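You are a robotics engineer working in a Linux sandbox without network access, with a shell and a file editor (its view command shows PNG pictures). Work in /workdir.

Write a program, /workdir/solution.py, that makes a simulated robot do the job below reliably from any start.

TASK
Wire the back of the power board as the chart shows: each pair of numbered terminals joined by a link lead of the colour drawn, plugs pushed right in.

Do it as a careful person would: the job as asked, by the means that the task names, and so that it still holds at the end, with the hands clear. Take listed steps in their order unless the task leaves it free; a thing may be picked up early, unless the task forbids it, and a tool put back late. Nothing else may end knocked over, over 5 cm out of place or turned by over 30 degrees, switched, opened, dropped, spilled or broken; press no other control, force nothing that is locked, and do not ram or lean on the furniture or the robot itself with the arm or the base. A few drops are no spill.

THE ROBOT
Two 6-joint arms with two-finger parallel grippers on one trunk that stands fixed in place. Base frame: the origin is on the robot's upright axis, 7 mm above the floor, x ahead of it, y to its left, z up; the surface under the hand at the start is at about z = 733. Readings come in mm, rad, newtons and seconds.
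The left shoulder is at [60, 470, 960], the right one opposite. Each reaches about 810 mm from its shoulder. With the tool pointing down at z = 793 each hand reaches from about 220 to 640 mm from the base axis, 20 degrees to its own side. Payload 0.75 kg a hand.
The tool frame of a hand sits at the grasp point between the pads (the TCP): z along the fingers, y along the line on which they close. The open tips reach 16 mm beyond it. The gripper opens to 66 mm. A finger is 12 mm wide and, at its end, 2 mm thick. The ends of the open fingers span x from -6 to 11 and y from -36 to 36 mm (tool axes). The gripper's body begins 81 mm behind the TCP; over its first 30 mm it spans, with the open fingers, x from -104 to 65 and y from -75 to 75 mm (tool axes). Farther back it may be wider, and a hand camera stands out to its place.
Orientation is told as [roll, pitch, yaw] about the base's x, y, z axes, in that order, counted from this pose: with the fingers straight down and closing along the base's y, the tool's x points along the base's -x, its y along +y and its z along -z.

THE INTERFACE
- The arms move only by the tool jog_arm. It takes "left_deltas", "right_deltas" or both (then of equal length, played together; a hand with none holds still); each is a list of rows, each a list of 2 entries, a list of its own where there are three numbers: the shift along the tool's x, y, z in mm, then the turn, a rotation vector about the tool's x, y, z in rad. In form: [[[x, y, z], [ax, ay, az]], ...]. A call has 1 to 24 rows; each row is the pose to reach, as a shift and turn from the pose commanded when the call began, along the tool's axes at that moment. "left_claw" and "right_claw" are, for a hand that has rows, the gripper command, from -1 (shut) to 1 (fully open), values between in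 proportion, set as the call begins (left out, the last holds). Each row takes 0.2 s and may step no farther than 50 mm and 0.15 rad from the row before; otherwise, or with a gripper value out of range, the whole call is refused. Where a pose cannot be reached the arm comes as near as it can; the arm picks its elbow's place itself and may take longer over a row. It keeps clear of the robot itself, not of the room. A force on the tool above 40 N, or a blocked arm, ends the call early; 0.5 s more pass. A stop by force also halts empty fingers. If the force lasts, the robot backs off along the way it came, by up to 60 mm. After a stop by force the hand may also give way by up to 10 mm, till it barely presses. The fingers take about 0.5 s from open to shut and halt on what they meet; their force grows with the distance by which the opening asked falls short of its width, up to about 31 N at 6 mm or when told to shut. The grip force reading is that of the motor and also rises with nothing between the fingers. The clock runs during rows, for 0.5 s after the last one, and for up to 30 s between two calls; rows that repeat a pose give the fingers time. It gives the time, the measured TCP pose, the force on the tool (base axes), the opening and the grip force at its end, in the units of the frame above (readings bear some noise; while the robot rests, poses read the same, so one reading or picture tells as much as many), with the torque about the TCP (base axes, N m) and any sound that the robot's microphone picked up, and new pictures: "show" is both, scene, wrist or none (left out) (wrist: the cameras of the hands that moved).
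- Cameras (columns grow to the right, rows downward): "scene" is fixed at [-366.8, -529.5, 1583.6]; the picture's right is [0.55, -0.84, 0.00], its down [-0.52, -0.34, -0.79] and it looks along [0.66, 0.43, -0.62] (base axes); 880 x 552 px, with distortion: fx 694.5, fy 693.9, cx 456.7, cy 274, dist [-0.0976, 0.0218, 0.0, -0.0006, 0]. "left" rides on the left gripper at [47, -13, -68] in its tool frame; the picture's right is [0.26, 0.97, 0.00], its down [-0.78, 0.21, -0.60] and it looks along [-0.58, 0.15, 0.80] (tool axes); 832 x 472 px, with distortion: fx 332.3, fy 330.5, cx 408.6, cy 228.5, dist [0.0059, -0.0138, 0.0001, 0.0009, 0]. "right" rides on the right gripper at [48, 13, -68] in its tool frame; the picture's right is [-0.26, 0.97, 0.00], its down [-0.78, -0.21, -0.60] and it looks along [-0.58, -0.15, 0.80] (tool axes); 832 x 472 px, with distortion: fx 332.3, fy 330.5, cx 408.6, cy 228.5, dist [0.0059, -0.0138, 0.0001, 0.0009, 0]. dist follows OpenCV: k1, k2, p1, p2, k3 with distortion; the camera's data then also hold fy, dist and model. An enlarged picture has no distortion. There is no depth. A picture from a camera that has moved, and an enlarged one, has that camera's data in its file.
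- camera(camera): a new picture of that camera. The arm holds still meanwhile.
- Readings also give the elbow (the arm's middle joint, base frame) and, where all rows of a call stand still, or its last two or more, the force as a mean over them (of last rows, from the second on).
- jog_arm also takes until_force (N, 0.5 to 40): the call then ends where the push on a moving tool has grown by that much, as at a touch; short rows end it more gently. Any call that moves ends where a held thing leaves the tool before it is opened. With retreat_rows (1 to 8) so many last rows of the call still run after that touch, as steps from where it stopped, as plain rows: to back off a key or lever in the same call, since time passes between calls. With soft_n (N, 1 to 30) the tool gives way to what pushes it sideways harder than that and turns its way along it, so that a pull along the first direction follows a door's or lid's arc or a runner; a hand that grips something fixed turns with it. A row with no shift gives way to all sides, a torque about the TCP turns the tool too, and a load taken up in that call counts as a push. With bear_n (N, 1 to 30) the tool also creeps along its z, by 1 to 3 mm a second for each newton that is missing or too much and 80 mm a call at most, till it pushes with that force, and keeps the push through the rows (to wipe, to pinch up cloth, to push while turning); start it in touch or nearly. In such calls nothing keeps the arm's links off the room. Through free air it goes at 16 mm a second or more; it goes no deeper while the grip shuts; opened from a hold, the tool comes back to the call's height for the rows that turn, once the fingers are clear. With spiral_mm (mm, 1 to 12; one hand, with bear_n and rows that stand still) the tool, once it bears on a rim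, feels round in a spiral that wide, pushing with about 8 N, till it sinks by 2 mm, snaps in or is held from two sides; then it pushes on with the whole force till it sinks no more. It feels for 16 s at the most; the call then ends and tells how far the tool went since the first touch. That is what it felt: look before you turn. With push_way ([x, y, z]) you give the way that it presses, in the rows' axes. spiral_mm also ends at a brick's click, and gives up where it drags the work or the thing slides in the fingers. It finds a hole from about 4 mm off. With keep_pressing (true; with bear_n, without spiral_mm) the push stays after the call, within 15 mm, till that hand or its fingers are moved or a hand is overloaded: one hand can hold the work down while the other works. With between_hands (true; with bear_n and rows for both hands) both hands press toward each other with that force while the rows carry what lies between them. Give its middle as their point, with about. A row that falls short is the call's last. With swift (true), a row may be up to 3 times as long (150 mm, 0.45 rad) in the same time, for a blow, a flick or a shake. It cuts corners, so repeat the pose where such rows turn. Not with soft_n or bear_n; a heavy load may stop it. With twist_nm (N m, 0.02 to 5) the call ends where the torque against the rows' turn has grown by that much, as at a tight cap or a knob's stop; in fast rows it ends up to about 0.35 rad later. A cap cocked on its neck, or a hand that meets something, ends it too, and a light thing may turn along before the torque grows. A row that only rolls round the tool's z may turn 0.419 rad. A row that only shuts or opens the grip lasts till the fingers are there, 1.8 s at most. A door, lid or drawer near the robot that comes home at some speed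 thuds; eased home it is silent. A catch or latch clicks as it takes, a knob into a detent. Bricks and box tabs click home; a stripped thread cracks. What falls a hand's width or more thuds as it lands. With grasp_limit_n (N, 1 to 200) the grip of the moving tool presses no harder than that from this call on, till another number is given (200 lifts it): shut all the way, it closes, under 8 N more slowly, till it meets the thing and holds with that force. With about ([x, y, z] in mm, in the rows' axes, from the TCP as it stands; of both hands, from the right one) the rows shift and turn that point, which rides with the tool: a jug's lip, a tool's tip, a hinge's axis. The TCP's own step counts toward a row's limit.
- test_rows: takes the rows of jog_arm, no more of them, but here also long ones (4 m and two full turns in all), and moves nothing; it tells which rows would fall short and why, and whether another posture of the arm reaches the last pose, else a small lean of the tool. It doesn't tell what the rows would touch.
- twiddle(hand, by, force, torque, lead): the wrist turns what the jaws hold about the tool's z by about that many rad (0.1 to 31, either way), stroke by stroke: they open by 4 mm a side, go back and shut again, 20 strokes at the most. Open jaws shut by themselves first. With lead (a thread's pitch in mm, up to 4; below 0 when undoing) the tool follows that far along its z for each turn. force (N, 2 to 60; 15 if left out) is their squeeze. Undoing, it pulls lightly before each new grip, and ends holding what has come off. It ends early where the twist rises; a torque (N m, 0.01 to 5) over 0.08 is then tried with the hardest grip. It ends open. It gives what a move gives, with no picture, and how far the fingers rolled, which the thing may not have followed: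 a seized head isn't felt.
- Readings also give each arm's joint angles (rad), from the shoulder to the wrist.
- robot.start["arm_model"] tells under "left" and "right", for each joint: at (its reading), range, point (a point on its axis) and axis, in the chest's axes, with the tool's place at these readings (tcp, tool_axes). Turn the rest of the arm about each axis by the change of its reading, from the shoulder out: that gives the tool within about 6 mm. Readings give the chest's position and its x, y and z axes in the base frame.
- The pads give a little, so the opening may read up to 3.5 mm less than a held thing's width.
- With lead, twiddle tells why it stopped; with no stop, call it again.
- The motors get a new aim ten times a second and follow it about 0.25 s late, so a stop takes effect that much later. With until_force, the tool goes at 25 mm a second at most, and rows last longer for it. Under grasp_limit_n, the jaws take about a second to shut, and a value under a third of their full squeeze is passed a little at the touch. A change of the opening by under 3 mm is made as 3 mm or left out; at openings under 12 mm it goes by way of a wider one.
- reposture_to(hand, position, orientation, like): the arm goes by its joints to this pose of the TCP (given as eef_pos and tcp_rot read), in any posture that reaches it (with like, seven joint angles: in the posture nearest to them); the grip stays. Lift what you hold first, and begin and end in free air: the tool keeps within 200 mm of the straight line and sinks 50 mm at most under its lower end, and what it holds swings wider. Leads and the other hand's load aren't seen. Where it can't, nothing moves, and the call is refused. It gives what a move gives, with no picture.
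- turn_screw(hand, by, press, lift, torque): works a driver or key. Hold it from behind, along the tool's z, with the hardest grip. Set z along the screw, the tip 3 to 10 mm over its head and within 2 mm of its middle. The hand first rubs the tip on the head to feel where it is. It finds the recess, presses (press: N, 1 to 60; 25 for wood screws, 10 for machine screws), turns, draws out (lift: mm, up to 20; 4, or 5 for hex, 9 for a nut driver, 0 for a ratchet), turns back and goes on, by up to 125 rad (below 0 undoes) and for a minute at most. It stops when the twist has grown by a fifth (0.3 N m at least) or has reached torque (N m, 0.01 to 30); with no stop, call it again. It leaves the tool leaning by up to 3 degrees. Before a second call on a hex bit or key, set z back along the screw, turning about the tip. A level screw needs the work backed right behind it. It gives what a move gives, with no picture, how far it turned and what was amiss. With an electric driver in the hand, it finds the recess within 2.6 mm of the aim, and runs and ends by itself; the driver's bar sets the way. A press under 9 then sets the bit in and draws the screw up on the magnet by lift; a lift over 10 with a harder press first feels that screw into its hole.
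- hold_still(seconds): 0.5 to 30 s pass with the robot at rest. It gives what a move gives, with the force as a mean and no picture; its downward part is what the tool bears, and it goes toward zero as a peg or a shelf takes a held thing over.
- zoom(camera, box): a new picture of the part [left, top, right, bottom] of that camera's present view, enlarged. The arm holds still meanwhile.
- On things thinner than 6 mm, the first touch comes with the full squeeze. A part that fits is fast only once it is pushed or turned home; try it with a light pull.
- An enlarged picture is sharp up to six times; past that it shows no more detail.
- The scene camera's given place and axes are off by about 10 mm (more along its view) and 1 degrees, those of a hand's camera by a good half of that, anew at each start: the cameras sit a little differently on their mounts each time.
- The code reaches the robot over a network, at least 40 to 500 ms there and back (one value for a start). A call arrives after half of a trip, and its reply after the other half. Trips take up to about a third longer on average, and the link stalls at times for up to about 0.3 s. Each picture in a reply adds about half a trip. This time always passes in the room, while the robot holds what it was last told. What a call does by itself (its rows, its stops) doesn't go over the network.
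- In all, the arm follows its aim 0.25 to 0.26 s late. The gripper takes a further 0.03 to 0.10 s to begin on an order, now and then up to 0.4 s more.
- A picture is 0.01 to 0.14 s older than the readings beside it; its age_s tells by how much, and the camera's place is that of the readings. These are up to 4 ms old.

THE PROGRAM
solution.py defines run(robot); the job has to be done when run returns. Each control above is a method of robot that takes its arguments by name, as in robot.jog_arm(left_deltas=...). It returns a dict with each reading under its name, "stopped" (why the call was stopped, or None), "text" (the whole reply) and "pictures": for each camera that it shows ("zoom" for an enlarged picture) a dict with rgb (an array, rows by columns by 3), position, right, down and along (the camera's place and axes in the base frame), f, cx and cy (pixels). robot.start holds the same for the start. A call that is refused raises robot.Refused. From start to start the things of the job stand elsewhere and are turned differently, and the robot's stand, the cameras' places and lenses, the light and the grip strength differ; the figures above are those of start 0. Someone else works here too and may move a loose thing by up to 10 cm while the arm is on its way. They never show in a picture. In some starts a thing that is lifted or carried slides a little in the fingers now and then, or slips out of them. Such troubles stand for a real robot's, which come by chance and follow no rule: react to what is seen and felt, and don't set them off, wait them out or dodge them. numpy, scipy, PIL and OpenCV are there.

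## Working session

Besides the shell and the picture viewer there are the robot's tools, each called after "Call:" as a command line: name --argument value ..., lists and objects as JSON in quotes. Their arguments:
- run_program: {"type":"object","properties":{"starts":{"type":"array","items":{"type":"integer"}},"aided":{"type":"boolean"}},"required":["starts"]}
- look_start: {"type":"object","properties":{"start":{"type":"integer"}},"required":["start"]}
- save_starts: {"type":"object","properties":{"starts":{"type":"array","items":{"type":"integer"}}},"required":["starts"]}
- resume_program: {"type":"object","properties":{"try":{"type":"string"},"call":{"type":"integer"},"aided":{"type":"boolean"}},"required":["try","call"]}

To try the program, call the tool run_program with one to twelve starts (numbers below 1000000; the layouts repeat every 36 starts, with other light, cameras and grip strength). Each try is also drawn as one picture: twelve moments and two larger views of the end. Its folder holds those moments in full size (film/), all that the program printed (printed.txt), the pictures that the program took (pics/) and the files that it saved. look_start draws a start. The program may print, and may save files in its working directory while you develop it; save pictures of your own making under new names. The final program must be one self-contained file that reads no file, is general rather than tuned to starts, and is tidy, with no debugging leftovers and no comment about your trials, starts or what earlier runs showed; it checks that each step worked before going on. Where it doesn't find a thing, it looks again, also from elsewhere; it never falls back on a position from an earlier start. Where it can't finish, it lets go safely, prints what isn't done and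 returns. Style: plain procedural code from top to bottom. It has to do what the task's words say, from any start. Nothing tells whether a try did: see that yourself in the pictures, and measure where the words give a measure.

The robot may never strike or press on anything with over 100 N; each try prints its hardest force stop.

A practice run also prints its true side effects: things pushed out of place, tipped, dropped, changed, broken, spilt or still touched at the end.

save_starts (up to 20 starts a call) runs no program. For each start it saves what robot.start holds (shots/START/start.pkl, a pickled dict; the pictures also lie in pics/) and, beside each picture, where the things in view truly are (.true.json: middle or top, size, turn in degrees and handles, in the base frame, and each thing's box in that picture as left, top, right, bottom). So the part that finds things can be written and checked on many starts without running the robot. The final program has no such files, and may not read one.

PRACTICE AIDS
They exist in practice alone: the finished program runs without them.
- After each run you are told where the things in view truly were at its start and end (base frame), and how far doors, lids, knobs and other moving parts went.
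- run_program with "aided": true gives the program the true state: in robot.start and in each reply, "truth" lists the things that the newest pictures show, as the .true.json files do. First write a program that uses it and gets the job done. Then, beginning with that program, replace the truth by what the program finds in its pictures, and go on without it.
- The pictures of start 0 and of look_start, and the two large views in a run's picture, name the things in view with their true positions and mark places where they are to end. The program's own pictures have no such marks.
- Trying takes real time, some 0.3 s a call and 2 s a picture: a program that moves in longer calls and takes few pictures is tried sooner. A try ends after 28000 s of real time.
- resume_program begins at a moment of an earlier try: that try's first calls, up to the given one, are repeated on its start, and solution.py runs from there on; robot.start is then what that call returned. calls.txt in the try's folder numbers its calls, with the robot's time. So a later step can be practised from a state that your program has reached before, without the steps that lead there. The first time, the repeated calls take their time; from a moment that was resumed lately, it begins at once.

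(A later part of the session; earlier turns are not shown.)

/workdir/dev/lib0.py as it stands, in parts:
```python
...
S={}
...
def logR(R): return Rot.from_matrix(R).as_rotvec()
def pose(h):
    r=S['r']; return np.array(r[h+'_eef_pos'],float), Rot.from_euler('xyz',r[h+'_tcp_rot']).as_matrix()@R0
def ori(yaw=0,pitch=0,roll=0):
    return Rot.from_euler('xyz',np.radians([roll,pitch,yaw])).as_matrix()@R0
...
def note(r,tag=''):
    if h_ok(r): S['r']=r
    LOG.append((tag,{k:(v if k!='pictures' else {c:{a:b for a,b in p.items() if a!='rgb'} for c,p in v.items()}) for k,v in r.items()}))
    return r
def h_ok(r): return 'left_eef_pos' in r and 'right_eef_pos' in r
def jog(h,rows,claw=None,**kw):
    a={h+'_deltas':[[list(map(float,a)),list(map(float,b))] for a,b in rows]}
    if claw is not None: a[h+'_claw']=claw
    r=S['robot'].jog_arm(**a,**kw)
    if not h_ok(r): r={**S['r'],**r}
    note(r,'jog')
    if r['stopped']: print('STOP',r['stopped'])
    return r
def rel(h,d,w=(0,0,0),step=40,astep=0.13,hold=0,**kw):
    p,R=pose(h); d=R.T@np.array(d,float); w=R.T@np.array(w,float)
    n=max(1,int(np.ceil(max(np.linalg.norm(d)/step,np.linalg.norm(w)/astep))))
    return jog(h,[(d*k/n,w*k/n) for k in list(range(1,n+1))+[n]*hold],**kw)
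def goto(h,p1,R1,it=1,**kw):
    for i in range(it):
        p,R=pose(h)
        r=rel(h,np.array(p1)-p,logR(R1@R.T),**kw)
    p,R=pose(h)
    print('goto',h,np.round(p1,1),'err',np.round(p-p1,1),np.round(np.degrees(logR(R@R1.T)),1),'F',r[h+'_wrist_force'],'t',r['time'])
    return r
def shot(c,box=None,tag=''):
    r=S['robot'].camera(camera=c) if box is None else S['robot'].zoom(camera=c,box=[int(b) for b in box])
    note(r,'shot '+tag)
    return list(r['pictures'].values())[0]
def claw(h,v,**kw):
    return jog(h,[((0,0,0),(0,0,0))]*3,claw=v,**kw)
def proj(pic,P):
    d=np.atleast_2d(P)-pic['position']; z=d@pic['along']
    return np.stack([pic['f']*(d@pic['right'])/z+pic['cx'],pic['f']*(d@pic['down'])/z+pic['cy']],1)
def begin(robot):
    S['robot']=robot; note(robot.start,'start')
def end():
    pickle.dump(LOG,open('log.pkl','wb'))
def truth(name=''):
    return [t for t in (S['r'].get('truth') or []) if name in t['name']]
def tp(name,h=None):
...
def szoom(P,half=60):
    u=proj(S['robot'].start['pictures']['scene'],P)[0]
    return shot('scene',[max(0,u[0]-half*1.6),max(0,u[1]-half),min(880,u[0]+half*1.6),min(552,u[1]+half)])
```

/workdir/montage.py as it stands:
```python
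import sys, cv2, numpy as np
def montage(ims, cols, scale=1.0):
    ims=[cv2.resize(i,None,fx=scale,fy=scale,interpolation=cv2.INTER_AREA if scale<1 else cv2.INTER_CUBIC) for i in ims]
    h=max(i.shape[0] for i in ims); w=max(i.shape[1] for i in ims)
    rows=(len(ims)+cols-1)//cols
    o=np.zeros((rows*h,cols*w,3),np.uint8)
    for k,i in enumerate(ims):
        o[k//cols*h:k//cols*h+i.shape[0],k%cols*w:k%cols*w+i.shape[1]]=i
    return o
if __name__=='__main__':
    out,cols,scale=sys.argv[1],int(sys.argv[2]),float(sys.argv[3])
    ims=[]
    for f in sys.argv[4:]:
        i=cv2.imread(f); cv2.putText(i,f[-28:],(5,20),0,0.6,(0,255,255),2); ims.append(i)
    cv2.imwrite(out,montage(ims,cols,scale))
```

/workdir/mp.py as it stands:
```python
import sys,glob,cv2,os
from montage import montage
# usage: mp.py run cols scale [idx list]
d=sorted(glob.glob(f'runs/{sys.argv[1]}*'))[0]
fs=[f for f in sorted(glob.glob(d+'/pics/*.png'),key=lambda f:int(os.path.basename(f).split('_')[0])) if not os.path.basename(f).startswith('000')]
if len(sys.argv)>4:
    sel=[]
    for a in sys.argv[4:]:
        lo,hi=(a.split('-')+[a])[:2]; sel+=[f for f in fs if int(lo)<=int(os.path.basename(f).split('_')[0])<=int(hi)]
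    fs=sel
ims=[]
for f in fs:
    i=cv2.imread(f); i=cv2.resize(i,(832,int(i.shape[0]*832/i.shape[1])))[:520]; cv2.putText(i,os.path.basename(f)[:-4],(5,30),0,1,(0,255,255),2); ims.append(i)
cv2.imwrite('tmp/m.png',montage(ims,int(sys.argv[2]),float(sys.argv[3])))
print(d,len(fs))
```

Call:
run_program --starts '[1]' --aided true

```text
start 1: the program ran to its end; ended at 25 s after 27 calls; force stops 0; side effects: pw black1 b is still touched; picture: runs/004_start1/film.png
truly, at the start (base frame, mm): yellow link lead middle [718.0, 501.0, 732.0]; yellow link plug middle [652.0, 546.0, 735.0], turned 67.0 degrees; yellow link plug middle [639.0, 516.0, 735.0], turned 67.0 degrees; green link lead middle [478.0, 468.0, 744.0]; green link plug middle [363.0, 466.0, 747.0], turned 99.0 degrees; green link plug middle [367.0, 435.0, 747.0], turned 95.0 degrees; red link lead middle [461.0, 403.0, 744.0]; red link plug middle [390.0, 425.0, 747.0], turned 95.0 degrees; red link plug middle [396.0, 355.0, 747.0], turned 110.0 degrees; black link lead middle [490.0, 338.0, 744.0]; black link plug middle [379.0, 329.0, 747.0], turned 100.0 degrees; black link plug middle [400.0, 241.0, 747.0], turned 121.0 degrees; yellow link lead middle [594.0, -442.0, 732.0]; yellow link plug middle [505.0, -420.0, 735.0], turned 94.0 degrees; yellow link plug middle [531.0, -487.0, 735.0], turned 93.0 degrees; black link lead middle [562.0, -141.0, 744.0]
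truly, at the end (base frame, mm): yellow link lead middle [718.0, 501.0, 732.0]; yellow link plug middle [652.0, 546.0, 735.0], turned 67.0 degrees; yellow link plug middle [639.0, 516.0, 735.0], turned 67.0 degrees; green link lead middle [478.0, 468.0, 744.0]; green link plug middle [363.0, 466.0, 747.0], turned 100.0 degrees; green link plug middle [367.0, 435.0, 747.0], turned 95.0 degrees; red link lead middle [461.0, 403.0, 744.0]; red link plug middle [390.0, 425.0, 747.0], turned 95.0 degrees; red link plug middle [397.0, 355.0, 747.0], turned 110.0 degrees; black link lead middle [388.0, 277.0, 1015.0]; black link plug middle [388.0, 278.0, 808.0], turned -32.0 degrees; black link plug middle [344.0, 250.0, 1187.0], turned 128.0 degrees; yellow link lead middle [594.0, -442.0, 732.0]; yellow link plug middle [505.0, -420.0, 735.0], turned 94.0 degrees; yellow link plug middle [531.0, -487.0, 735.0], turned 93.0 degrees; black link lead middle [563.0, -141.0, 744.0]
    black [379.0, 329.0, 747.0] yaw 100.0 tilt 90 [742.0, 752.0] 
    black [400.0, 241.0, 747.0] yaw 121.0 tilt 90 [742.0, 752.0] 
goto right [ 330 -330  950] err [ 0.9  3.2 -1.8] [ 0.   0.6 -0.1] F [5.6, 2.5, -0.7] t 2.7
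goto left [400 241 850] err [2.3 0.5 5.1] [-0.3 -0.4 -0.5] F [-0.4, -0.5, 2.5] t 4.6
goto left [400 241 790] err [-0.7  0.2 -2.3] [0.  0.2 0.5] F [0.7, 0.5, 2.5] t 6.6
STOP stopped in row 5 (left hand): the force on the tool changed by as much as was asked; the commanded pose now lies on the row's line, as far along as the tool got
[400.5, 239.4, 760.7] [0.1, -0.1, 3.3] 9.5
8.5 29.1 [400.1, 239.3, 760.9]
    black [379.0, 329.0, 747.0] yaw 100.0 tilt 90 [742.0, 752.0] [-28.7  87.7  13.4]
    black [398.0, 244.0, 747.0] yaw 122.0 tilt 90 [741.0, 753.0] [-0.6  5.2 13.9]
    black [379.0, 332.0, 747.0] yaw 101.0 tilt 90 [741.0, 754.0] [-32.3  84.1  86.6]
    black [395.0, 249.0, 819.0] yaw 123.0 tilt 90 [813.0, 825.0] [-2.4  5.7 13.9]
    black [360.0, 332.0, 765.0] yaw -4.0 tilt 23 [740.0, 790.0] [-57.9  63.2 367.8]
    black [348.0, 252.0, 1118.0] yaw 127.0 tilt 89 [1111.0, 1124.0] [-4.8  4.4 14.4]
    black [407.0, 252.0, 812.0] yaw -32.0 tilt 8 [787.0, 838.0] [-56.2 -23.7 389.4]
    black [344.0, 250.0, 1186.0] yaw 128.0 tilt 89 [1180.0, 1193.0] [-2.9  3.3 14.9]
    black [407.0, 252.0, 812.0] yaw -32.0 tilt 8 [787.0, 838.0] [-56.2 -23.7 389.4]
    black [344.0, 250.0, 1186.0] yaw 128.0 tilt 89 [1180.0, 1193.0] [-2.9  3.3 14.9]
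    black [407.0, 252.0, 812.0] yaw -32.0 tilt 8 [787.0, 838.0] [-56.2 -23.7 389.4]
    black [344.0, 250.0, 1186.0] yaw 128.0 tilt 89 [1180.0, 1193.0] [-2.9  3.3 14.9]
    black [407.0, 252.0, 812.0] yaw -32.0 tilt 8 [787.0, 838.0] [-56.2 -23.7 389.4]
    black [344.0, 250.0, 1186.0] yaw 128.0 tilt 89 [1180.0, 1193.0] [-2.9  3.3 14.9]
47.69642162322998 18.4
```

```bash
cd /workdir; python3 mp.py 004 3 0.65 1-23
```

```text
runs/004_start1 9
```

View /workdir/tmp/m.png

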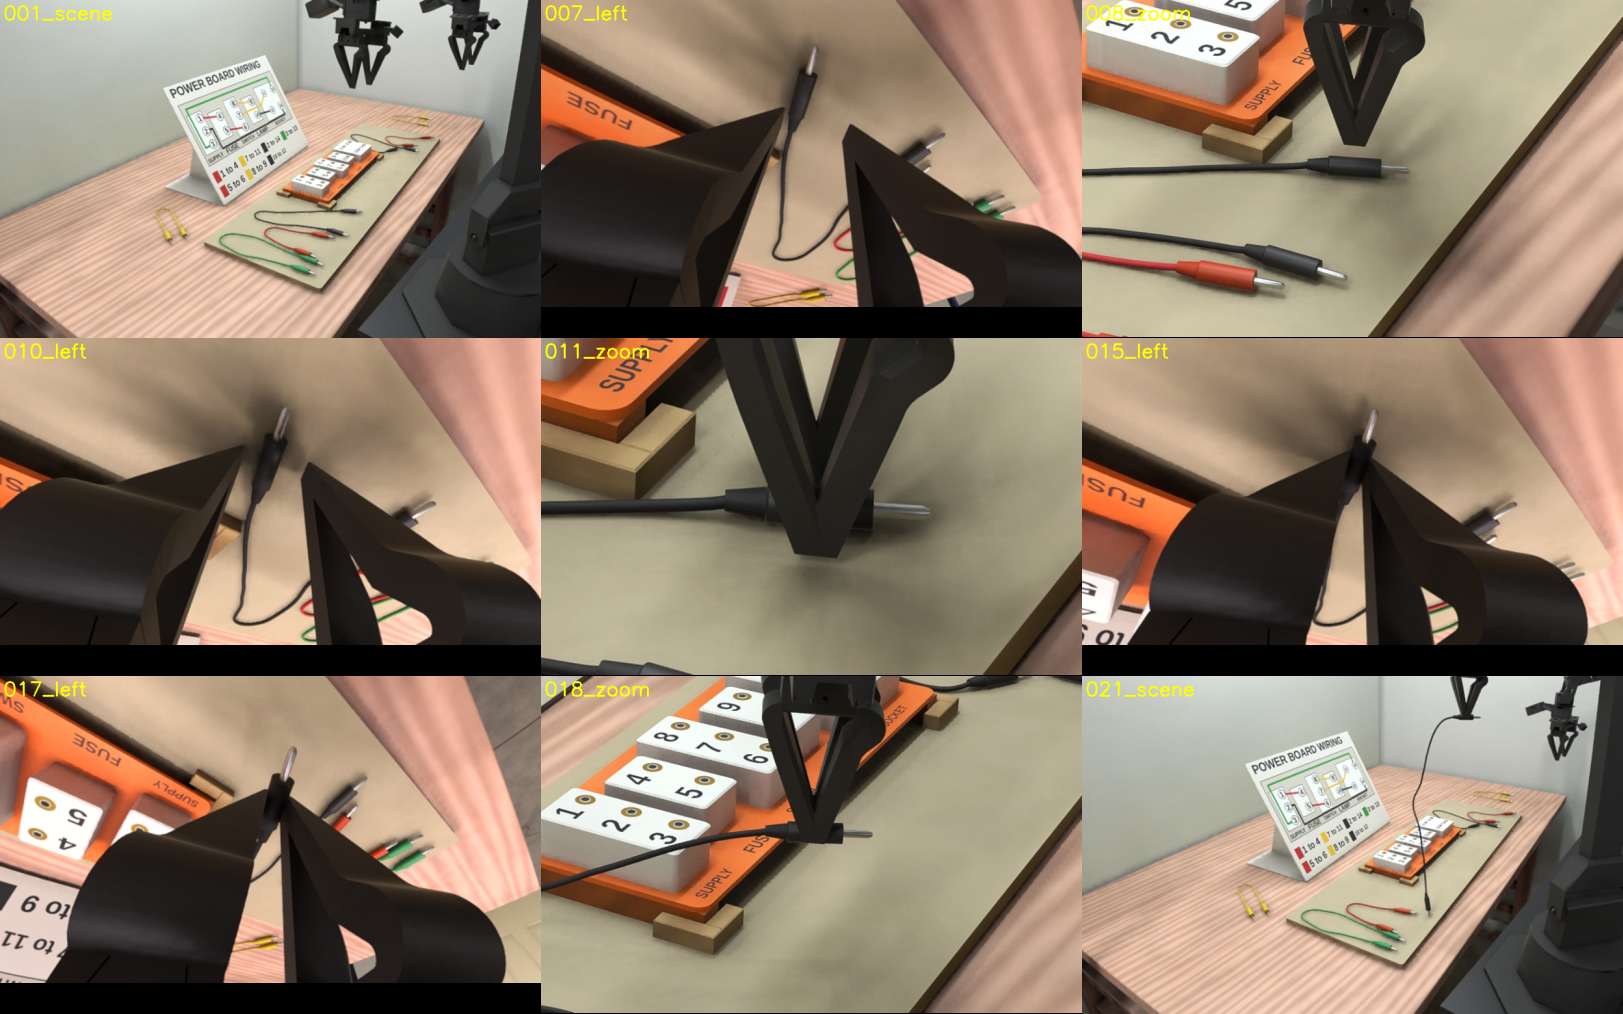

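```bash
cd /workdir; python3 - <<'E'
s=open('dev/lib0.py').read()
s=s.replace("    if h_ok(r): S['r']=r\n","    if h_ok(r): S['r']=r\n    if r.get('truth'): S['truth']=r['truth']\n")
s=s.replace("(S['r'].get('truth') or [])","S.get('truth',[])")
s=s.replace("    return jog(h,[(d*k/n,w*k/n) for k in list(range(1,n+1))+[n]*hold],**kw)","    if n>22:\n        rel(h,R@d/2,R@w/2,step,astep,**kw); return rel(h,R@d/2,R@w/2,step,astep,hold,**kw)\n    return jog(h,[(d*k/n,w*k/n) for k in list(range(1,n+1))+[n]*hold],**kw)")
s=s.replace("print('STOP',r['stopped'])","print('STOP',r['stopped'][:90])")
s+='''
def near(name,h):
    p,R=pose(h); t=min(truth(name+' link plug'),key=lambda t:np.linalg.norm(t['centre']-p))
    return f"plug {t['centre']} yaw {t.get('yaw')} tilt {t.get('tilt')} intool {np.round(R.T@(np.array(t['centre'])-p),1)}"
def st(h):
    r=S['r']; return f"p{r[h+'_eef_pos']} rot{np.round(np.degrees(r[h+'_tcp_rot']),1)} F{r[h+'_wrist_force']} w{r[h+'_gripper_width']} g{r[h+'_grip_force']}"
'''
open('dev/lib0.py','w').write(s)
E
cat runs/004_start1/calls.txt | head -16 | tr '\n' ';'
cat > dev/e3.py <<'E'
def run(robot):
    begin(robot); t0=time.time(); h='left'
    yaw=-46; tip=np.array([385,130,742.]); 
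    out=np.array([np.cos(np.radians(yaw)),np.sin(np.radians(yaw)),0]); up=np.array([0,0,1.])
    G=np.array([0,0,12.]); L=26
    def P(tilt,lean,dz=0):
        R=ori(yaw,-tilt); g=tip+L*(out*np.sin(np.radians(lean))+up*np.cos(np.radians(lean)))+up*dz
        return g-R@G,R
    goto(h,*P(58,32,60)); goto(h,*P(58,32,18),it=2); szoom(tip+up*20,50); print(near('black',h))
    r=rel(h,(0,0,-30),until_force=4,step=5); print(st(h)); szoom(tip+up*20,50); print(near('black',h))
    r=claw(h,-1,grasp_limit_n=10); print(st(h))
    tip=tip+pose(h)[0]-P(58,32)[0]
    prev=P(58,32)
    for tilt,lean,dz in [(58,32,-3),(58,22,-3),(58,10,-3),(58,0,-3),(45,0,-3),(30,0,-3)]:
        n=P(tilt,lean,dz); rel(h,n[0]-prev[0],logR(n[1]@prev[1].T),step=3,astep=.05); prev=n
        szoom(tip+up*20,35); print(tilt,lean,st(h),np.round(pose(h)[0]-n[0],1),near('black',h))
    r=claw(h,-1,grasp_limit_n=200); rel(h,(0,0,30)); shot(h); print(st(h),near('black',h))
    end()
E
cat dev/lib0.py dev/e3.py > solution.py
```

```text
1 0.1 s camera;2 2.7 s jog_arm;3 4.6 s jog_arm;4 5.7 s jog_arm;5 6.6 s jog_arm;6 6.8 s camera;7 7.0 s zoom;8 9.5 s jog_arm;9 9.7 s camera;10 10.0 s zoom;11 11.0 s jog_arm;12 12.6 s jog_arm;13 12.8 s camera;14 14.0 s jog_arm;15 14.2 s camera;16 14.5 s zoom;
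```

```bash
cd /workdir; python3 - <<'E'
s=open('dev/lib0.py').read()
s=s.replace("    u=proj(S['robot'].start['pictures']['scene'],P)[0]","    if 'scene' not in S: S['scene']=S['robot'].start['pictures'].get('scene') or shot('scene')\n    u=proj(S['scene'],P)[0]")
open('dev/lib0.py','w').write(s)
E
cat dev/lib0.py dev/e3.py > solution.py
```

```text
(no output)
```

Call:
resume_program --try "004_start1" --call 14 --aided true

```text
start 1: the program ran to its end; ended at 36 s after 23 calls; force stops 0; side effects: pw black1 b is still touched; picture: runs/005_start1/film.png
truly, at the start (base frame, mm): yellow link lead middle [718.0, 501.0, 732.0]; yellow link plug middle [652.0, 546.0, 735.0], turned 67.0 degrees; yellow link plug middle [639.0, 516.0, 735.0], turned 67.0 degrees; green link lead middle [478.0, 468.0, 744.0]; green link plug middle [363.0, 466.0, 747.0], turned 99.0 degrees; green link plug middle [367.0, 435.0, 747.0], turned 95.0 degrees; red link lead middle [461.0, 403.0, 744.0]; red link plug middle [390.0, 425.0, 747.0], turned 95.0 degrees; red link plug middle [396.0, 355.0, 747.0], turned 110.0 degrees; black link lead middle [490.0, 338.0, 744.0]; black link plug middle [379.0, 329.0, 747.0], turned 100.0 degrees; black link plug middle [400.0, 241.0, 747.0], turned 121.0 degrees; yellow link lead middle [594.0, -442.0, 732.0]; yellow link plug middle [505.0, -420.0, 735.0], turned 94.0 degrees; yellow link plug middle [531.0, -487.0, 735.0], turned 93.0 degrees; black link lead middle [562.0, -141.0, 744.0]
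truly, at the end (base frame, mm): yellow link lead middle [718.0, 501.0, 732.0]; yellow link plug middle [652.0, 546.0, 735.0], turned 67.0 degrees; yellow link plug middle [639.0, 516.0, 735.0], turned 67.0 degrees; green link lead middle [478.0, 468.0, 744.0]; green link plug middle [363.0, 466.0, 747.0], turned 100.0 degrees; green link plug middle [367.0, 435.0, 747.0], turned 95.0 degrees; red link lead middle [461.0, 403.0, 744.0]; red link plug middle [390.0, 425.0, 747.0], turned 95.0 degrees; red link plug middle [397.0, 355.0, 747.0], turned 110.0 degrees; black link lead middle [474.0, 196.0, 781.0]; black link plug middle [385.0, 320.0, 748.0], turned 54.0 degrees; black link plug middle [386.0, 123.0, 766.0], turned 32.0 degrees; yellow link lead middle [594.0, -442.0, 732.0]; yellow link plug middle [505.0, -420.0, 735.0], turned 94.0 degrees; yellow link plug middle [531.0, -487.0, 735.0], turned 93.0 degrees; black link lead middle [563.0, -141.0, 744.0]
goto left [387.5 127.4 830.4] err [10.3  1.  14.1] [ 1.5 -2.5  2.6] F [-6.4, -8.8, 4.4] t 17.4
goto left [387.5 127.4 788.4] err [ 2.5 -1.8 23.5] [ 2.3 -2.5  1.8] F [-5.1, -6.2, 4.6] t 19.4
plug [394.0, 97.0, 808.0] yaw 26.0 tilt 32 intool [ -9.6 -17.9  20.9]
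p[388.5, 130.0, 780.9] rot[  7.5 -57.4 -50.3] F[-8.0, -3.2, 3.2] w8.5 g29.0
plug [392.0, 101.0, 777.0] yaw 26.0 tilt 33 intool [ -9.9 -18.7  20.5]
p[388.4, 129.8, 780.8] rot[  7.5 -57.4 -50.4] F[-7.0, -4.6, 3.8] w8.8 g10.2
58 32 p[388.3, 129.0, 778.1] rot[  7.5 -57.3 -50.4] F[-6.7, -2.6, 4.4] w8.8 g10.2 [-0.1 -0.8  0.3] plug [391.0, 99.0, 775.0] yaw 26.0 tilt 33 intool [-10.8 -19.8  20.2]
58 22 p[387.2, 129.6, 778.3] rot[  7.7 -57.6 -50.6] F[-3.0, -6.5, -1.1] w8.8 g10.3 [ 1.6 -3.1 -1.6] plug [390.0, 100.0, 775.0] yaw 26.0 tilt 32 intool [-10.4 -19.5  20.2]
58 10 p[382.3, 135.3, 775.0] rot[  7.9 -57.2 -50.7] F[-3.3, -8.5, -3.1] w8.8 g10.1 [ 0.3 -1.2 -6.4] plug [386.0, 106.0, 771.0] yaw 26.0 tilt 33 intool [-10.2 -18.7  20.8]
58 0 p[378.6, 139.8, 773.5] rot[  8.  -56.8 -50.8] F[-2.9, -8.8, -4.2] w8.8 g9.9 [-0.2  0.1 -8.3] plug [382.0, 111.0, 770.0] yaw 26.0 tilt 33 intool [-10.5 -18.5  20. ]
45 0 p[370.1, 136.0, 773.7] rot[  2.8 -43.8 -47.8] F[-4.4, -4.8, -3.8] w8.8 g10.8 [ -9.9  -2.5 -10.2] plug [377.0, 111.0, 767.0] yaw 28.0 tilt 46 intool [-12.1 -12.7  20.3]
30 0 p[369.2, 131.2, 774.6] rot[  2.8 -33.2 -50.5] F[-0.9, -1.3, -3.2] w8.8 g10.4 [-12.5  -5.5 -11.2] plug [384.0, 120.0, 762.0] yaw 31.0 tilt 58 intool [-8.2  3.3 20.6]
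p[370.6, 128.5, 780.4] rot[  2.9 -33.6 -50.6] F[2.6, -3.6, -4.3] w8.5 g29.0 plug [386.0, 123.0, 766.0] yaw 32.0 tilt 58 intool [-3.7  7.4 20.2]
```

```bash
cd /workdir; cat > lg.py <<'E'
import pickle,sys,glob
d=sorted(glob.glob(f'runs/{sys.argv[1]}*'))[0]; h=sys.argv[2]
for i,(tag,r) in enumerate(pickle.load(open(d+'/log.pkl','rb'))):
    if h+'_eef_pos' in r:
        extra=[l for l in r['text'].split('\n') if not l.startswith(('time','left_','right_','chest','left joints','right joints'))]
        print(i,tag,r['time'],r[h+'_eef_pos'],r[h+'_joint angles'],extra)
E
python3 lg.py 005 left; python3 mp.py 005 3 0.6
```

```text
0 start 14.0 [396.1, 242.8, 833.2] [0.593, 0.391, 0.0, 1.831, 0.002, 0.932, 1.14] []
1 jog 17.4 [397.8, 128.4, 844.5] [0.826, 0.396, 0.0, 2.262, -2.978, 0.546, 2.995] []
2 jog 18.3 [397.3, 128.4, 835.3] [0.829, 0.428, 0.0, 2.262, -2.979, 0.576, 2.997] ['left hand out of reach, approached as far as the arm can: row 1 (row 1: joint 4, 6 at its end (1 is at the shoulder); short by 19.0 mm and 0.052 rad)']
3 jog 19.4 [390.0, 125.6, 811.9] [0.846, 0.497, 0.0, 2.26, -2.979, 0.634, 2.998] ['left hand out of reach, approached as far as the arm can: row 2 (row 2: joint 4, 6 at its end (1 is at the shoulder); short by 24.0 mm and 0.07 rad)']
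6 jog 21.9 [388.5, 130.0, 780.9] [0.846, 0.597, 0.0, 2.251, -2.981, 0.716, 3.002] []
8 jog 23.6 [388.4, 129.8, 780.8] [0.848, 0.597, 0.0, 2.251, -2.981, 0.716, 3.004] []
9 jog 24.5 [388.3, 129.0, 778.1] [0.848, 0.607, 0.0, 2.246, -2.983, 0.721, 3.004] []
11 jog 26.0 [387.2, 129.6, 778.3] [0.85, 0.607, 0.0, 2.251, -2.981, 0.73, 3.004] []
13 jog 27.4 [382.3, 135.3, 775.0] [0.85, 0.607, 0.0, 2.274, -2.981, 0.745, 3.004] []
15 jog 28.8 [378.6, 139.8, 773.5] [0.852, 0.606, 0.0, 2.293, -2.981, 0.757, 3.004] []
17 jog 30.8 [370.1, 136.0, 773.7] [0.848, 0.51, 0.0, 2.224, -2.978, 0.358, 2.995] []
19 jog 33.0 [369.2, 131.2, 774.6] [0.843, 0.485, 0.0, 2.108, -2.423, 0.042, 2.391] ["left hand out of reach, approached as far as the arm can: row 6 (row 6: the arm can't take that pose from this posture; short by 1.0 mm and 0.07 rad)"]
21 jog 34.8 [369.3, 131.4, 774.6] [0.843, 0.485, 0.0, 2.107, -2.323, 0.04, 2.293] []
22 jog 35.8 [370.6, 128.5, 780.4] [0.845, 0.475, 0.0, 2.101, -2.169, 0.037, 2.138] ["left hand out of reach, approached as far as the arm can: row 1 (row 1: the arm can't take that pose from this posture; short by 26.0 mm and 0.0 rad)"]
runs/005_start1 10
```

View /workdir/tmp/m.png

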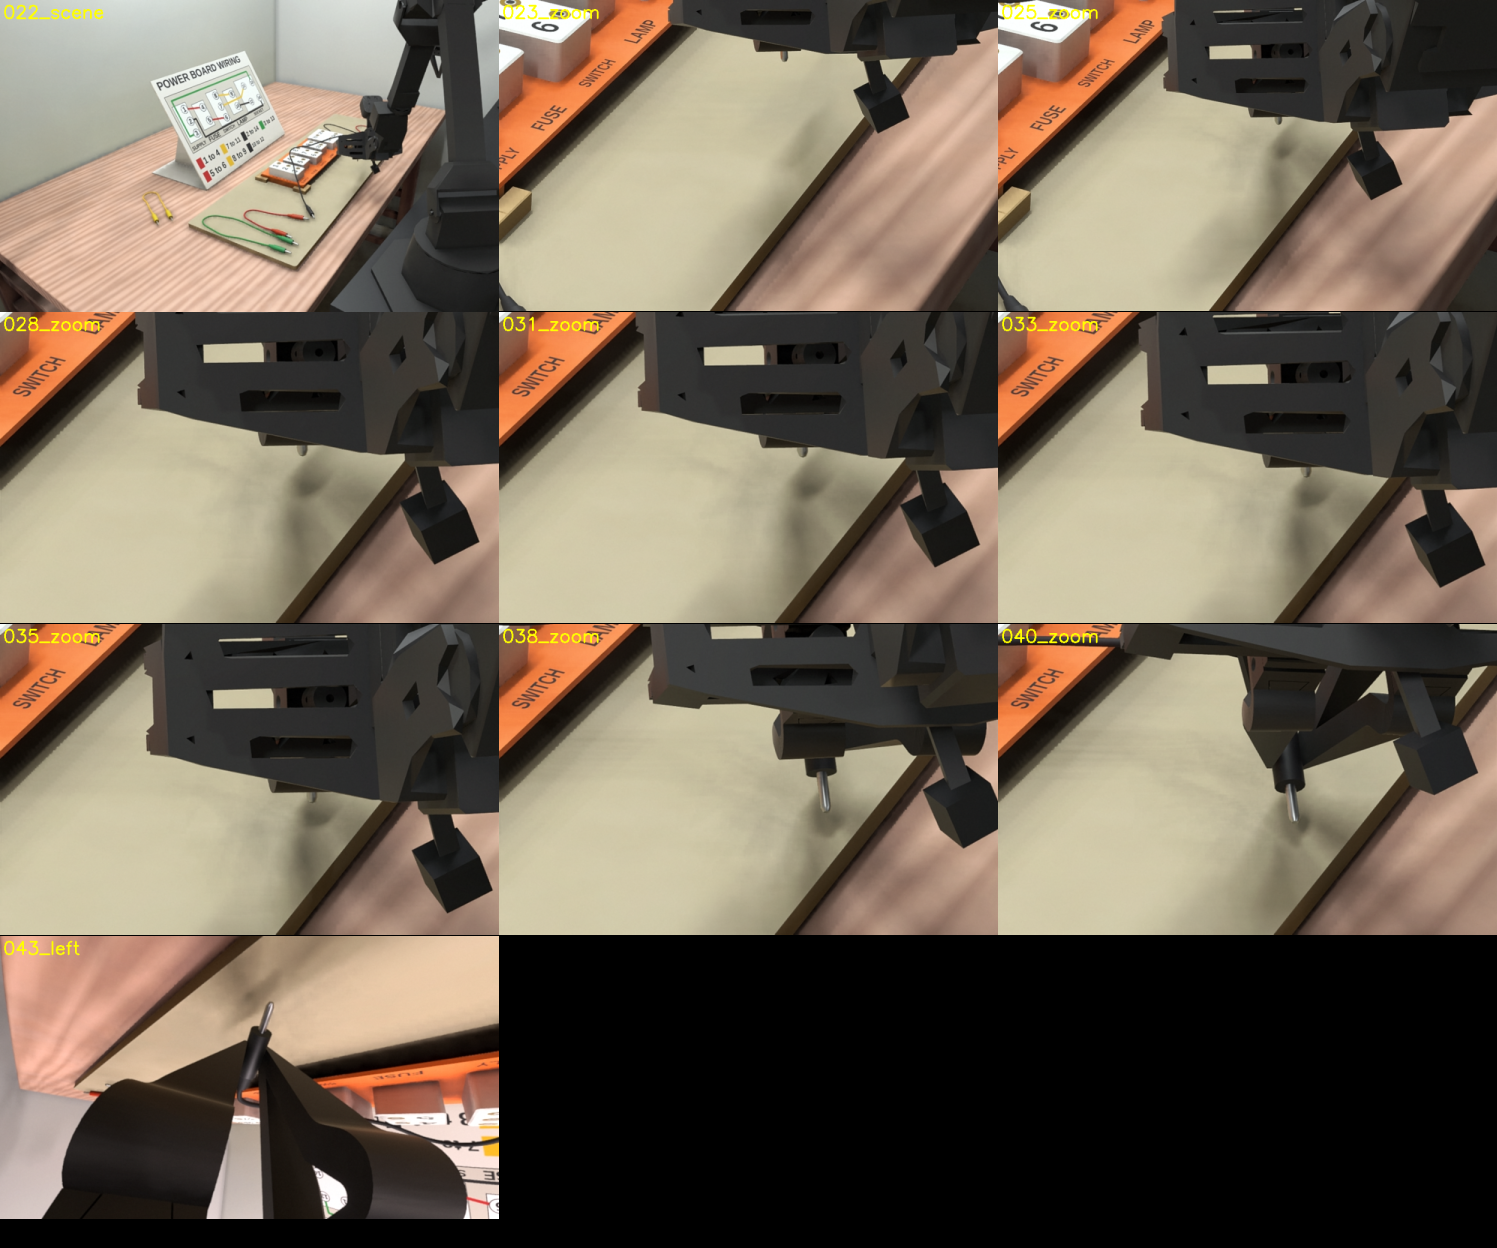

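```bash
cd /workdir; cat > dev/kin.py <<'E'
SIDE={'left':1,'right':-1}
L1,L2,L3,EL=305.94,300.0,199.7,np.arctan2(60,300)
def Rx(a): c,s=np.cos(a),np.sin(a); return np.array([[1,0,0],[0,c,-s],[0,s,c]])
def Ry(a): c,s=np.cos(a),np.sin(a); return np.array([[c,0,s],[0,1,0],[-s,0,c]])
def Rz(a): c,s=np.cos(a),np.sin(a); return np.array([[c,-s,0],[s,c,0],[0,0,1]])
TOOL=np.array([[0,0,1.],[0,1,0],[-1,0,0]])
def shoulder(h): return np.array([60.1,470*SIDE[h]-0.2,960.])
def q6(r,h): return np.delete(np.array(r[h+'_joint angles'],float),2)
def fk(h,q):
    s=SIDE[h]; A=Rz(-s*q[0]); B=A@Ry(q[1]); e=shoulder(h)+B@[60,0,300]
    C=B@Ry(q[2]-np.pi/2); w=e+C@[L2,0,0]
    D=C@Rx(-s*q[3])@Ry(q[4])@Rx(-s*q[5])
    return w+D@[L3,0,0],D@TOOL
def ik(h,p,R):
    s=SIDE[h]; w=p-R[:,2]*L3-shoulder(h); az=np.arctan2(w[1],w[0]); r=np.hypot(w[0],w[1]); d=np.linalg.norm(w)
    if d>L1+L2-1 or d<100: return None
    q1=np.arctan2(r,w[2])-np.arccos((L1**2+d*d-L2**2)/(2*L1*d))-EL
    q2=np.pi-np.arccos((L1**2+L2**2-d*d)/(2*L1*L2))+EL
    M=(Rz(az)@Ry(q1+q2-np.pi/2)).T@R@TOOL.T
    return np.array([-s*az,q1,q2,-s*np.arctan2(M[1,0],-M[2,0]),np.arccos(np.clip(M[0,0],-1,1)),-s*np.arctan2(M[0,1],M[0,2])])
E
cat > t1.py <<'E'
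exec(open('dev/lib0.py').read()); exec(open('dev/kin.py').read())
for s in (0,1,2):
  st_=pickle.load(open(f'shots/{s}/start.pkl','rb')); S['r']=st_
  for h in ('left','right'):
    p,R=pose(h); q=q6(st_,h); p2,R2=fk(h,q); pic=st_['pictures'][h]
    print(h,np.round(p2-p,2),np.round(logR(R2@R.T),4),np.round(ik(h,p,R)-q,3), 'cam',np.round(R.T@(pic['position']-p),1),np.round(R.T@pic['along'],3),np.round(R.T@pic['right'],3))
pic=pickle.load(open('shots/0/start.pkl','rb'))['pictures']['right']
U={14:(377,93),12:(426,80),13:(393,147),11:(438,135),10:(506,67),9:(511,110),6:(591,23),7:(589,68),8:(588,107),5:(681,20),4:(672,71),2:(762,25),1:(750,70)}
for k in sorted(U):
    u=U[k]; d=pic['along']+pic['right']*(u[0]-pic['cx'])/pic['f']+pic['down']*(u[1]-pic['cy'])/pic['fy']
    print(k,np.round(pic['position']+d*(782-pic['position'][2])/d[2],1))
E
python3 t1.py
```

```text
left [ 0.02 -0.24  0.  ] [ 0.0006  0.0016 -0.0009] [ 0.    -0.002  0.002 -0.001 -0.002  0.001] cam [ 47.7 -12.6 -66.9] [-0.576  0.152  0.803] [0.257 0.967 0.002]
right [ 0.28 -0.31  0.04] [ 0.0001  0.0001 -0.0001] [ 0.001  0.    -0.001 -0.     0.     0.001] cam [ 47.2  12.8 -67.8] [-0.577 -0.154  0.802] [-0.256  0.967  0.001]
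left [ 0.2  -0.16 -0.35] [-0.0005  0.002   0.0001] [ 0.001 -0.002  0.001 -0.001 -0.001  0.001] cam [ 47.4 -12.6 -66.7] [-0.578  0.153  0.801] [0.257 0.967 0.001]
right [ 0.29  0.54 -0.18] [0.0005 0.0008 0.0004] [ 0.    -0.003  0.005 -0.001 -0.002  0.001] cam [ 46.8  13.  -67.7] [-0.579 -0.153  0.801] [-0.255  0.967  0.   ]
left [ 0.61 -0.29  0.27] [0.0003 0.0003 0.0001] [ 0.001 -0.003  0.005 -0.    -0.003  0.001] cam [ 47.4 -12.6 -66.9] [-0.575  0.152  0.804] [ 0.255  0.967 -0.001]
right [ 0.23  0.01 -0.17] [-0.      0.0015  0.0009] [ 0.001 -0.001  0.001 -0.001 -0.001  0.002] cam [ 47.   12.9 -68.1] [-0.575 -0.154  0.803] [-0.258  0.966  0.   ]
1 [406.  175.5 782. ]
2 [377.7 174.1 782. ]
4 [393.4 123.5 782. ]
5 [361.7 123.  782. ]
6 [349.1  67.  782. ]
7 [377.1  67.4 782. ]
8 [405.1  68.2 782. ]
9 [393.3  12.3 782. ]
10 [362.1  11.1 782. ]
11 [399.  -45.2 782. ]
12 [356.6 -45.4 782. ]
13 [400.  -82.8 782. ]
14 [356.4 -82.6 782. ]
```

```bash
cd /workdir; cat > dev/vis0.py <<'E'
SOCK={1:(28,130),2:(0,130),3:(-28,130),4:(16,78),5:(-16,78),6:(-28,22),7:(0,22),8:(28,22),9:(16,-33),10:(-16,-33),11:(22,-90),12:(-22,-90),13:(22,-128),14:(-22,-128)}
def camR(pic): return np.stack([pic['right'],pic['down'],pic['along']],1)
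def undist(pic):
    if 'dist' not in pic or pic.get('dist') is None: return pic
    K=np.array([[pic['f'],0,pic['cx']],[0,pic['fy'],pic['cy']],[0,0,1]]); K2=K.copy(); K2[1,1]=K2[0,0]
    o=dict(pic); o['rgb']=cv2.undistort(pic['rgb'],K,np.array(pic['dist']),None,K2); o['dist']=None; return o
def Kof(pic): return np.array([[pic['f'],0,pic['cx']],[0,pic['f'],pic['cy']],[0,0,1]])
def plane_view(pic,C,Rc,origin,ex,ey,size,mm):
    H=Kof(pic)@Rc.T@np.stack([ex*mm,ey*mm,origin-C],1)
    im=cv2.warpPerspective(pic['rgb'],H,size,flags=cv2.INTER_LINEAR|cv2.WARP_INVERSE_MAP)
    u,v=np.meshgrid(np.arange(size[0]),np.arange(size[1]))
    im[H[2,0]*u+H[2,1]*v+H[2,2]<=0]=0
    return im,H
def ring_peaks(im,mm,thr=0.05):
    f=np.log(im.astype(np.float32)+12); yel=np.minimum(f[...,0],f[...,1]+0.15)-f[...,2]
    n=int(8.5/mm); g=np.arange(-n,n+1)*mm; r=np.hypot(*np.meshgrid(g,g))
    ring=((r>2.3)&(r<4.6)).astype(np.float32); out=((r>5.8)&(r<7.8)).astype(np.float32)
    ang=np.arctan2(*np.meshgrid(g,g)); sc=[]
    for k in range(4):
        m=(np.cos(ang-k*np.pi/2)>0.6); a,b=ring*m,out*m
        sc.append(cv2.filter2D(yel,-1,a/a.sum()-b/b.sum()))
    s=np.mean(sc,0); lo=np.min(sc,0)
    lum=cv2.filter2D(f.min(2),-1,out/out.sum())
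    pk=(s==cv2.dilate(s,np.ones((n,n),np.uint8)))&(lo>thr)&(lo>0.4*s)&(lum>np.log(80))
    pk[:1]=pk[-1:]=False; pk[:,:1]=pk[:,-1:]=False
    v,u=np.nonzero(pk)
    du=0.5*(s[v,u-1]-s[v,u+1])/(s[v,u-1]+s[v,u+1]-2*s[v,u]-1e-9); dv=0.5*(s[v-1,u]-s[v+1,u])/(s[v-1,u]+s[v+1,u]-2*s[v,u]-1e-9)
    return np.stack([u+du,v+dv],1),s[v,u]
def hom(H,P):
    Q=np.c_[P,np.ones(len(P))]@H.T; return Q[:,:2]/Q[:,2:]
def match_sockets(P,maxturn=30):
    M=np.array([SOCK[k] for k in range(1,15)],float); m=M[:,0]+1j*M[:,1]; p=P[:,0]+1j*P[:,1]; best=(0,None)
    for a in range(len(p)):
      for b in range(a):
        dm=m[:,None]-m[None]; 
        with np.errstate(all='ignore'): z=(p[a]-p[b])/dm
        I,J=np.nonzero((abs(dm)>40)&(abs(dm)<130)&(abs(z)>.75)&(abs(z)<1.25)&(abs(np.angle(z))<np.radians(maxturn)))
        if not len(I): continue
        pred=p[a]+z[I,J][:,None]*(m[None]-m[I][:,None]); d=abs(pred[:,:,None]-p).min(2)
        sc=np.exp(-(d/4)**2).sum(1); k=sc.argmax()
        if sc[k]>best[0]: best=(sc[k],pred[k])
    if best[0]<4: return None
    pred=best[1]
    for tol in (6,6,4,2.5):
        d=abs(pred[:,None]-p); ids=np.nonzero(d.min(1)<tol)[0]; j=d.argmin(1)[ids]
        if len(ids)<5: return None
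        H,_=cv2.findHomography(M[ids],P[j],0)
        if H is None: return None
        q=hom(H,M); pred=q[:,0]+1j*q[:,1]
    return ids,j
def board_points(pic):
    pic=undist(pic); mm=0.6; o=np.array([250,-330,780.])
    im,H=plane_view(pic,pic['position'],camR(pic),o,np.array([1.,0,0]),np.array([0,1.,0]),(650,1100),mm)
    P,s=ring_peaks(im,mm); k=np.argsort(-s)[:30]; P=P[k]
    r=match_sockets(P*mm) if len(P)>4 else None
    if r is None: return None
    return r[0],hom(H,P[r[1]]),o[:2]+P[r[1]]*mm
E
cat > t2.py <<'E'
for f in ('lib0','kin','vis0'): exec(open(f'dev/{f}.py').read())
for s in range(36):
  st_=pickle.load(open(f'shots/{s}/start.pkl','rb')); o=[]
  for h in ('scene','left','right'):
    r=board_points(st_['pictures'][h])
    if r is None: o.append('-'); continue
    M=np.array([SOCK[k+1] for k in r[0]],float); A=cv2.estimateAffinePartial2D(M,r[2],ransacReprojThreshold=20)[0]
    o.append(f"{len(r[0])}:({A[0,2]:.0f},{A[1,2]:.0f}) a{np.degrees(np.arctan2(A[1,0],A[0,0])):.0f} s{np.hypot(A[0,0],A[1,0]):.2f}")
  print(s,' | '.join(o))
E
python3 t2.py
```

```text
0 14:(371,56) a2 s1.03 | 12:(369,42) a2 s1.03 | 11:(378,46) a0 s1.02
1 10:(547,63) a7 s1.06 | 9:(532,36) a5 s1.14 | 6:(542,88) a7 s1.01
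2 10:(506,-128) a-10 s0.95 | 5:(546,-57) a21 s0.87 | 7:(500,-133) a-10 s0.93
3 13:(472,31) a1 s0.98 | 13:(472,50) a1 s0.98 | 11:(455,24) a1 s0.95
4 10:(499,-53) a2 s0.94 | 5:(496,-82) a5 s1.02 | 9:(518,-55) a5 s1.03
5 8:(493,103) a3 s0.96 | 10:(461,66) a1 s0.96 | 7:(510,77) a2 s1.01
6 13:(443,-74) a-4 s1.00 | 9:(453,-91) a-8 s1.09 | 10:(469,-88) a-2 s1.02
7 - | - | 10:(460,-124) a-2 s0.95
8 12:(447,45) a1 s0.96 | 12:(434,-14) a-1 s1.04 | 12:(422,2) a2 s1.02
9 6:(502,-37) a2 s1.04 | 8:(495,-34) a4 s1.04 | 7:(523,-23) a2 s1.07
10 - | 6:(530,146) a5 s0.91 | -
11 - | 6:(449,-11) a3 s1.00 | 11:(451,-13) a4 s0.95
12 14:(366,80) a3 s0.97 | - | 10:(387,87) a7 s1.00
13 14:(482,24) a4 s0.97 | 9:(463,-10) a4 s1.05 | 7:(494,24) a-0 s1.00
14 10:(489,-128) a-4 s1.00 | 6:(487,-95) a-12 s0.95 | 9:(478,-98) a-2 s1.03
15 10:(478,-22) a1 s1.00 | - | 8:(495,-52) a5 s0.98
16 14:(487,18) a1 s0.94 | 12:(519,16) a7 s1.00 | 5:(493,15) a2 s0.97
17 7:(509,-92) a-4 s0.96 | 8:(477,-125) a-7 s1.02 | 13:(483,-117) a-1 s0.97
18 8:(478,-81) a1 s0.97 | 6:(469,-73) a-2 s0.93 | 7:(478,-69) a-1 s0.95
19 8:(495,-22) a-4 s0.98 | 7:(487,-30) a-4 s1.01 | 10:(491,-21) a-2 s1.02
20 13:(428,-102) a-2 s0.93 | 8:(415,-126) a-1 s0.96 | 12:(439,-136) a5 s0.93
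21 8:(437,-135) a-10 s1.03 | 12:(418,-120) a-10 s1.03 | 10:(412,-93) a-10 s1.03
22 8:(437,-93) a3 s1.06 | 13:(401,-31) a4 s1.01 | 9:(426,-33) a2 s1.00
23 7:(472,-23) a2 s0.95 | 8:(492,-30) a3 s0.99 | 9:(509,-9) a8 s1.10
24 14:(458,66) a-1 s0.96 | 10:(472,41) a2 s1.02 | 7:(494,72) a-1 s1.05
25 12:(483,-91) a-1 s0.96 | 8:(474,-62) a-0 s0.89 | 10:(463,-124) a-2 s0.94
26 12:(528,4) a-4 s1.01 | 7:(522,18) a-12 s1.01 | 7:(538,17) a-4 s1.05
27 13:(469,-94) a-3 s0.96 | - | 10:(492,-66) a-4 s1.01
28 9:(451,-44) a8 s0.95 | 9:(474,-47) a13 s1.01 | 9:(433,-53) a12 s0.96
29 14:(426,-83) a2 s0.95 | 13:(391,-96) a2 s0.96 | 14:(435,-95) a-4 s0.94
30 11:(521,-62) a-6 s0.98 | - | 7:(500,-23) a-7 s0.99
31 13:(505,-143) a-1 s1.01 | - | 12:(517,-102) a-5 s1.05
32 8:(512,-80) a-5 s1.01 | 7:(484,-93) a-7 s1.01 | 9:(517,-98) a-8 s1.04
33 14:(438,-89) a-4 s0.97 | 12:(442,-87) a-2 s0.99 | 12:(435,-99) a-6 s0.92
34 - | 6:(433,-68) a-0 s1.08 | 11:(451,-42) a-8 s1.09
35 10:(524,-96) a-9 s1.07 | 7:(500,1) a-10 s0.94 | 5:(509,2) a-9 s0.97
```

```bash
cd /workdir; cat > dev/mv0.py <<'E'
def jmove(h,q1,claw=None,step=35,astep=0.12,**kw):
    q0=ik(h,*pose(h)); p0,R0_=fk(h,q0); n=1
    while True:
        path=[fk(h,q0+(q1-q0)*k/n) for k in range(n+1)]
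        if all(np.linalg.norm(a[0]-b[0])<step and np.linalg.norm(logR(a[1].T@b[1]))<astep for a,b in zip(path,path[1:])): break
        n+=1+n//5
    for k in range(0,n,24):
        p,R=path[k]; r=jog(h,[(R.T@(a-p),logR(R.T@b)) for a,b in path[k+1:k+25]],claw=claw,**kw)
    return r
CAMP={'left':np.array([47.4,-12.7,-67.5]),'right':np.array([47.4,12.9,-67.8])}
E
cat > dev/e4.py <<'E'
def run(robot):
    begin(robot); rng=np.random.default_rng(1)
    cs=[]
    for c in ('scene','left','right'):
        r=board_points(robot.start['pictures'][c])
        if r is not None and len(r[0])>6:
            M=np.array([SOCK[k+1] for k in r[0]],float); cs.append((r[2]-M).mean(0))
    B=np.r_[np.mean(cs,0),780]; print(B)
    for h,o in (('left','right'),('right','left')):
        jmove(o,ik(o,np.array([300,SIDE[o]*450,1000.]),ori(0,0)))
        pic=robot.start['pictures'][h]; p,R=fk(h,q6(robot.start,h)); cam=R.T@camR(pic)
        qs=[]
        while len(qs)<30:
            p=rng.uniform([220,-250,830],[480,250,1050])+[0,SIDE[h]*100,0]
            R=ori(rng.uniform(-80,80),rng.uniform(-40,30),rng.uniform(-25,25))
            q=ik(h,p,R)
            if q is None or q[4]<0.3 or q[4]>2.0 or abs(q[3])>2.4 or abs(q[5])>2.8 or q[1]>1.1 or q[2]<0.6: continue
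            if p[0]>B[0]+20 or (p+R@[-104,0,-111])[0]>B[0]+80: continue
            d=(R@cam).T@(B-p-R@CAMP[h])
            if d[2]<120 or d[2]>330 or abs(d[0]/d[2])>0.45 or not -0.5<d[1]/d[2]<-0.15: continue
            qs.append(q)
        cur=q6(S['r'],h)
        while qs:
            q=qs.pop(int(np.argmin([abs(q-cur).max() for q in qs]))); cur=q
            jmove(h,q); shot(h,[0,0,832,472],h)
            if len(qs)%10==0:
                for sg in (1,-1):
                    jmove(h,q+sg*np.array([.06,-.06,-.06,.1,.1,.1])); jmove(h,q); shot(h,[0,0,832,472],h)
        shot(h,None,h)
    end()
E
cat dev/{lib0,kin,vis0,mv0,e4}.py > solution.py
```

```text
(no output)
```

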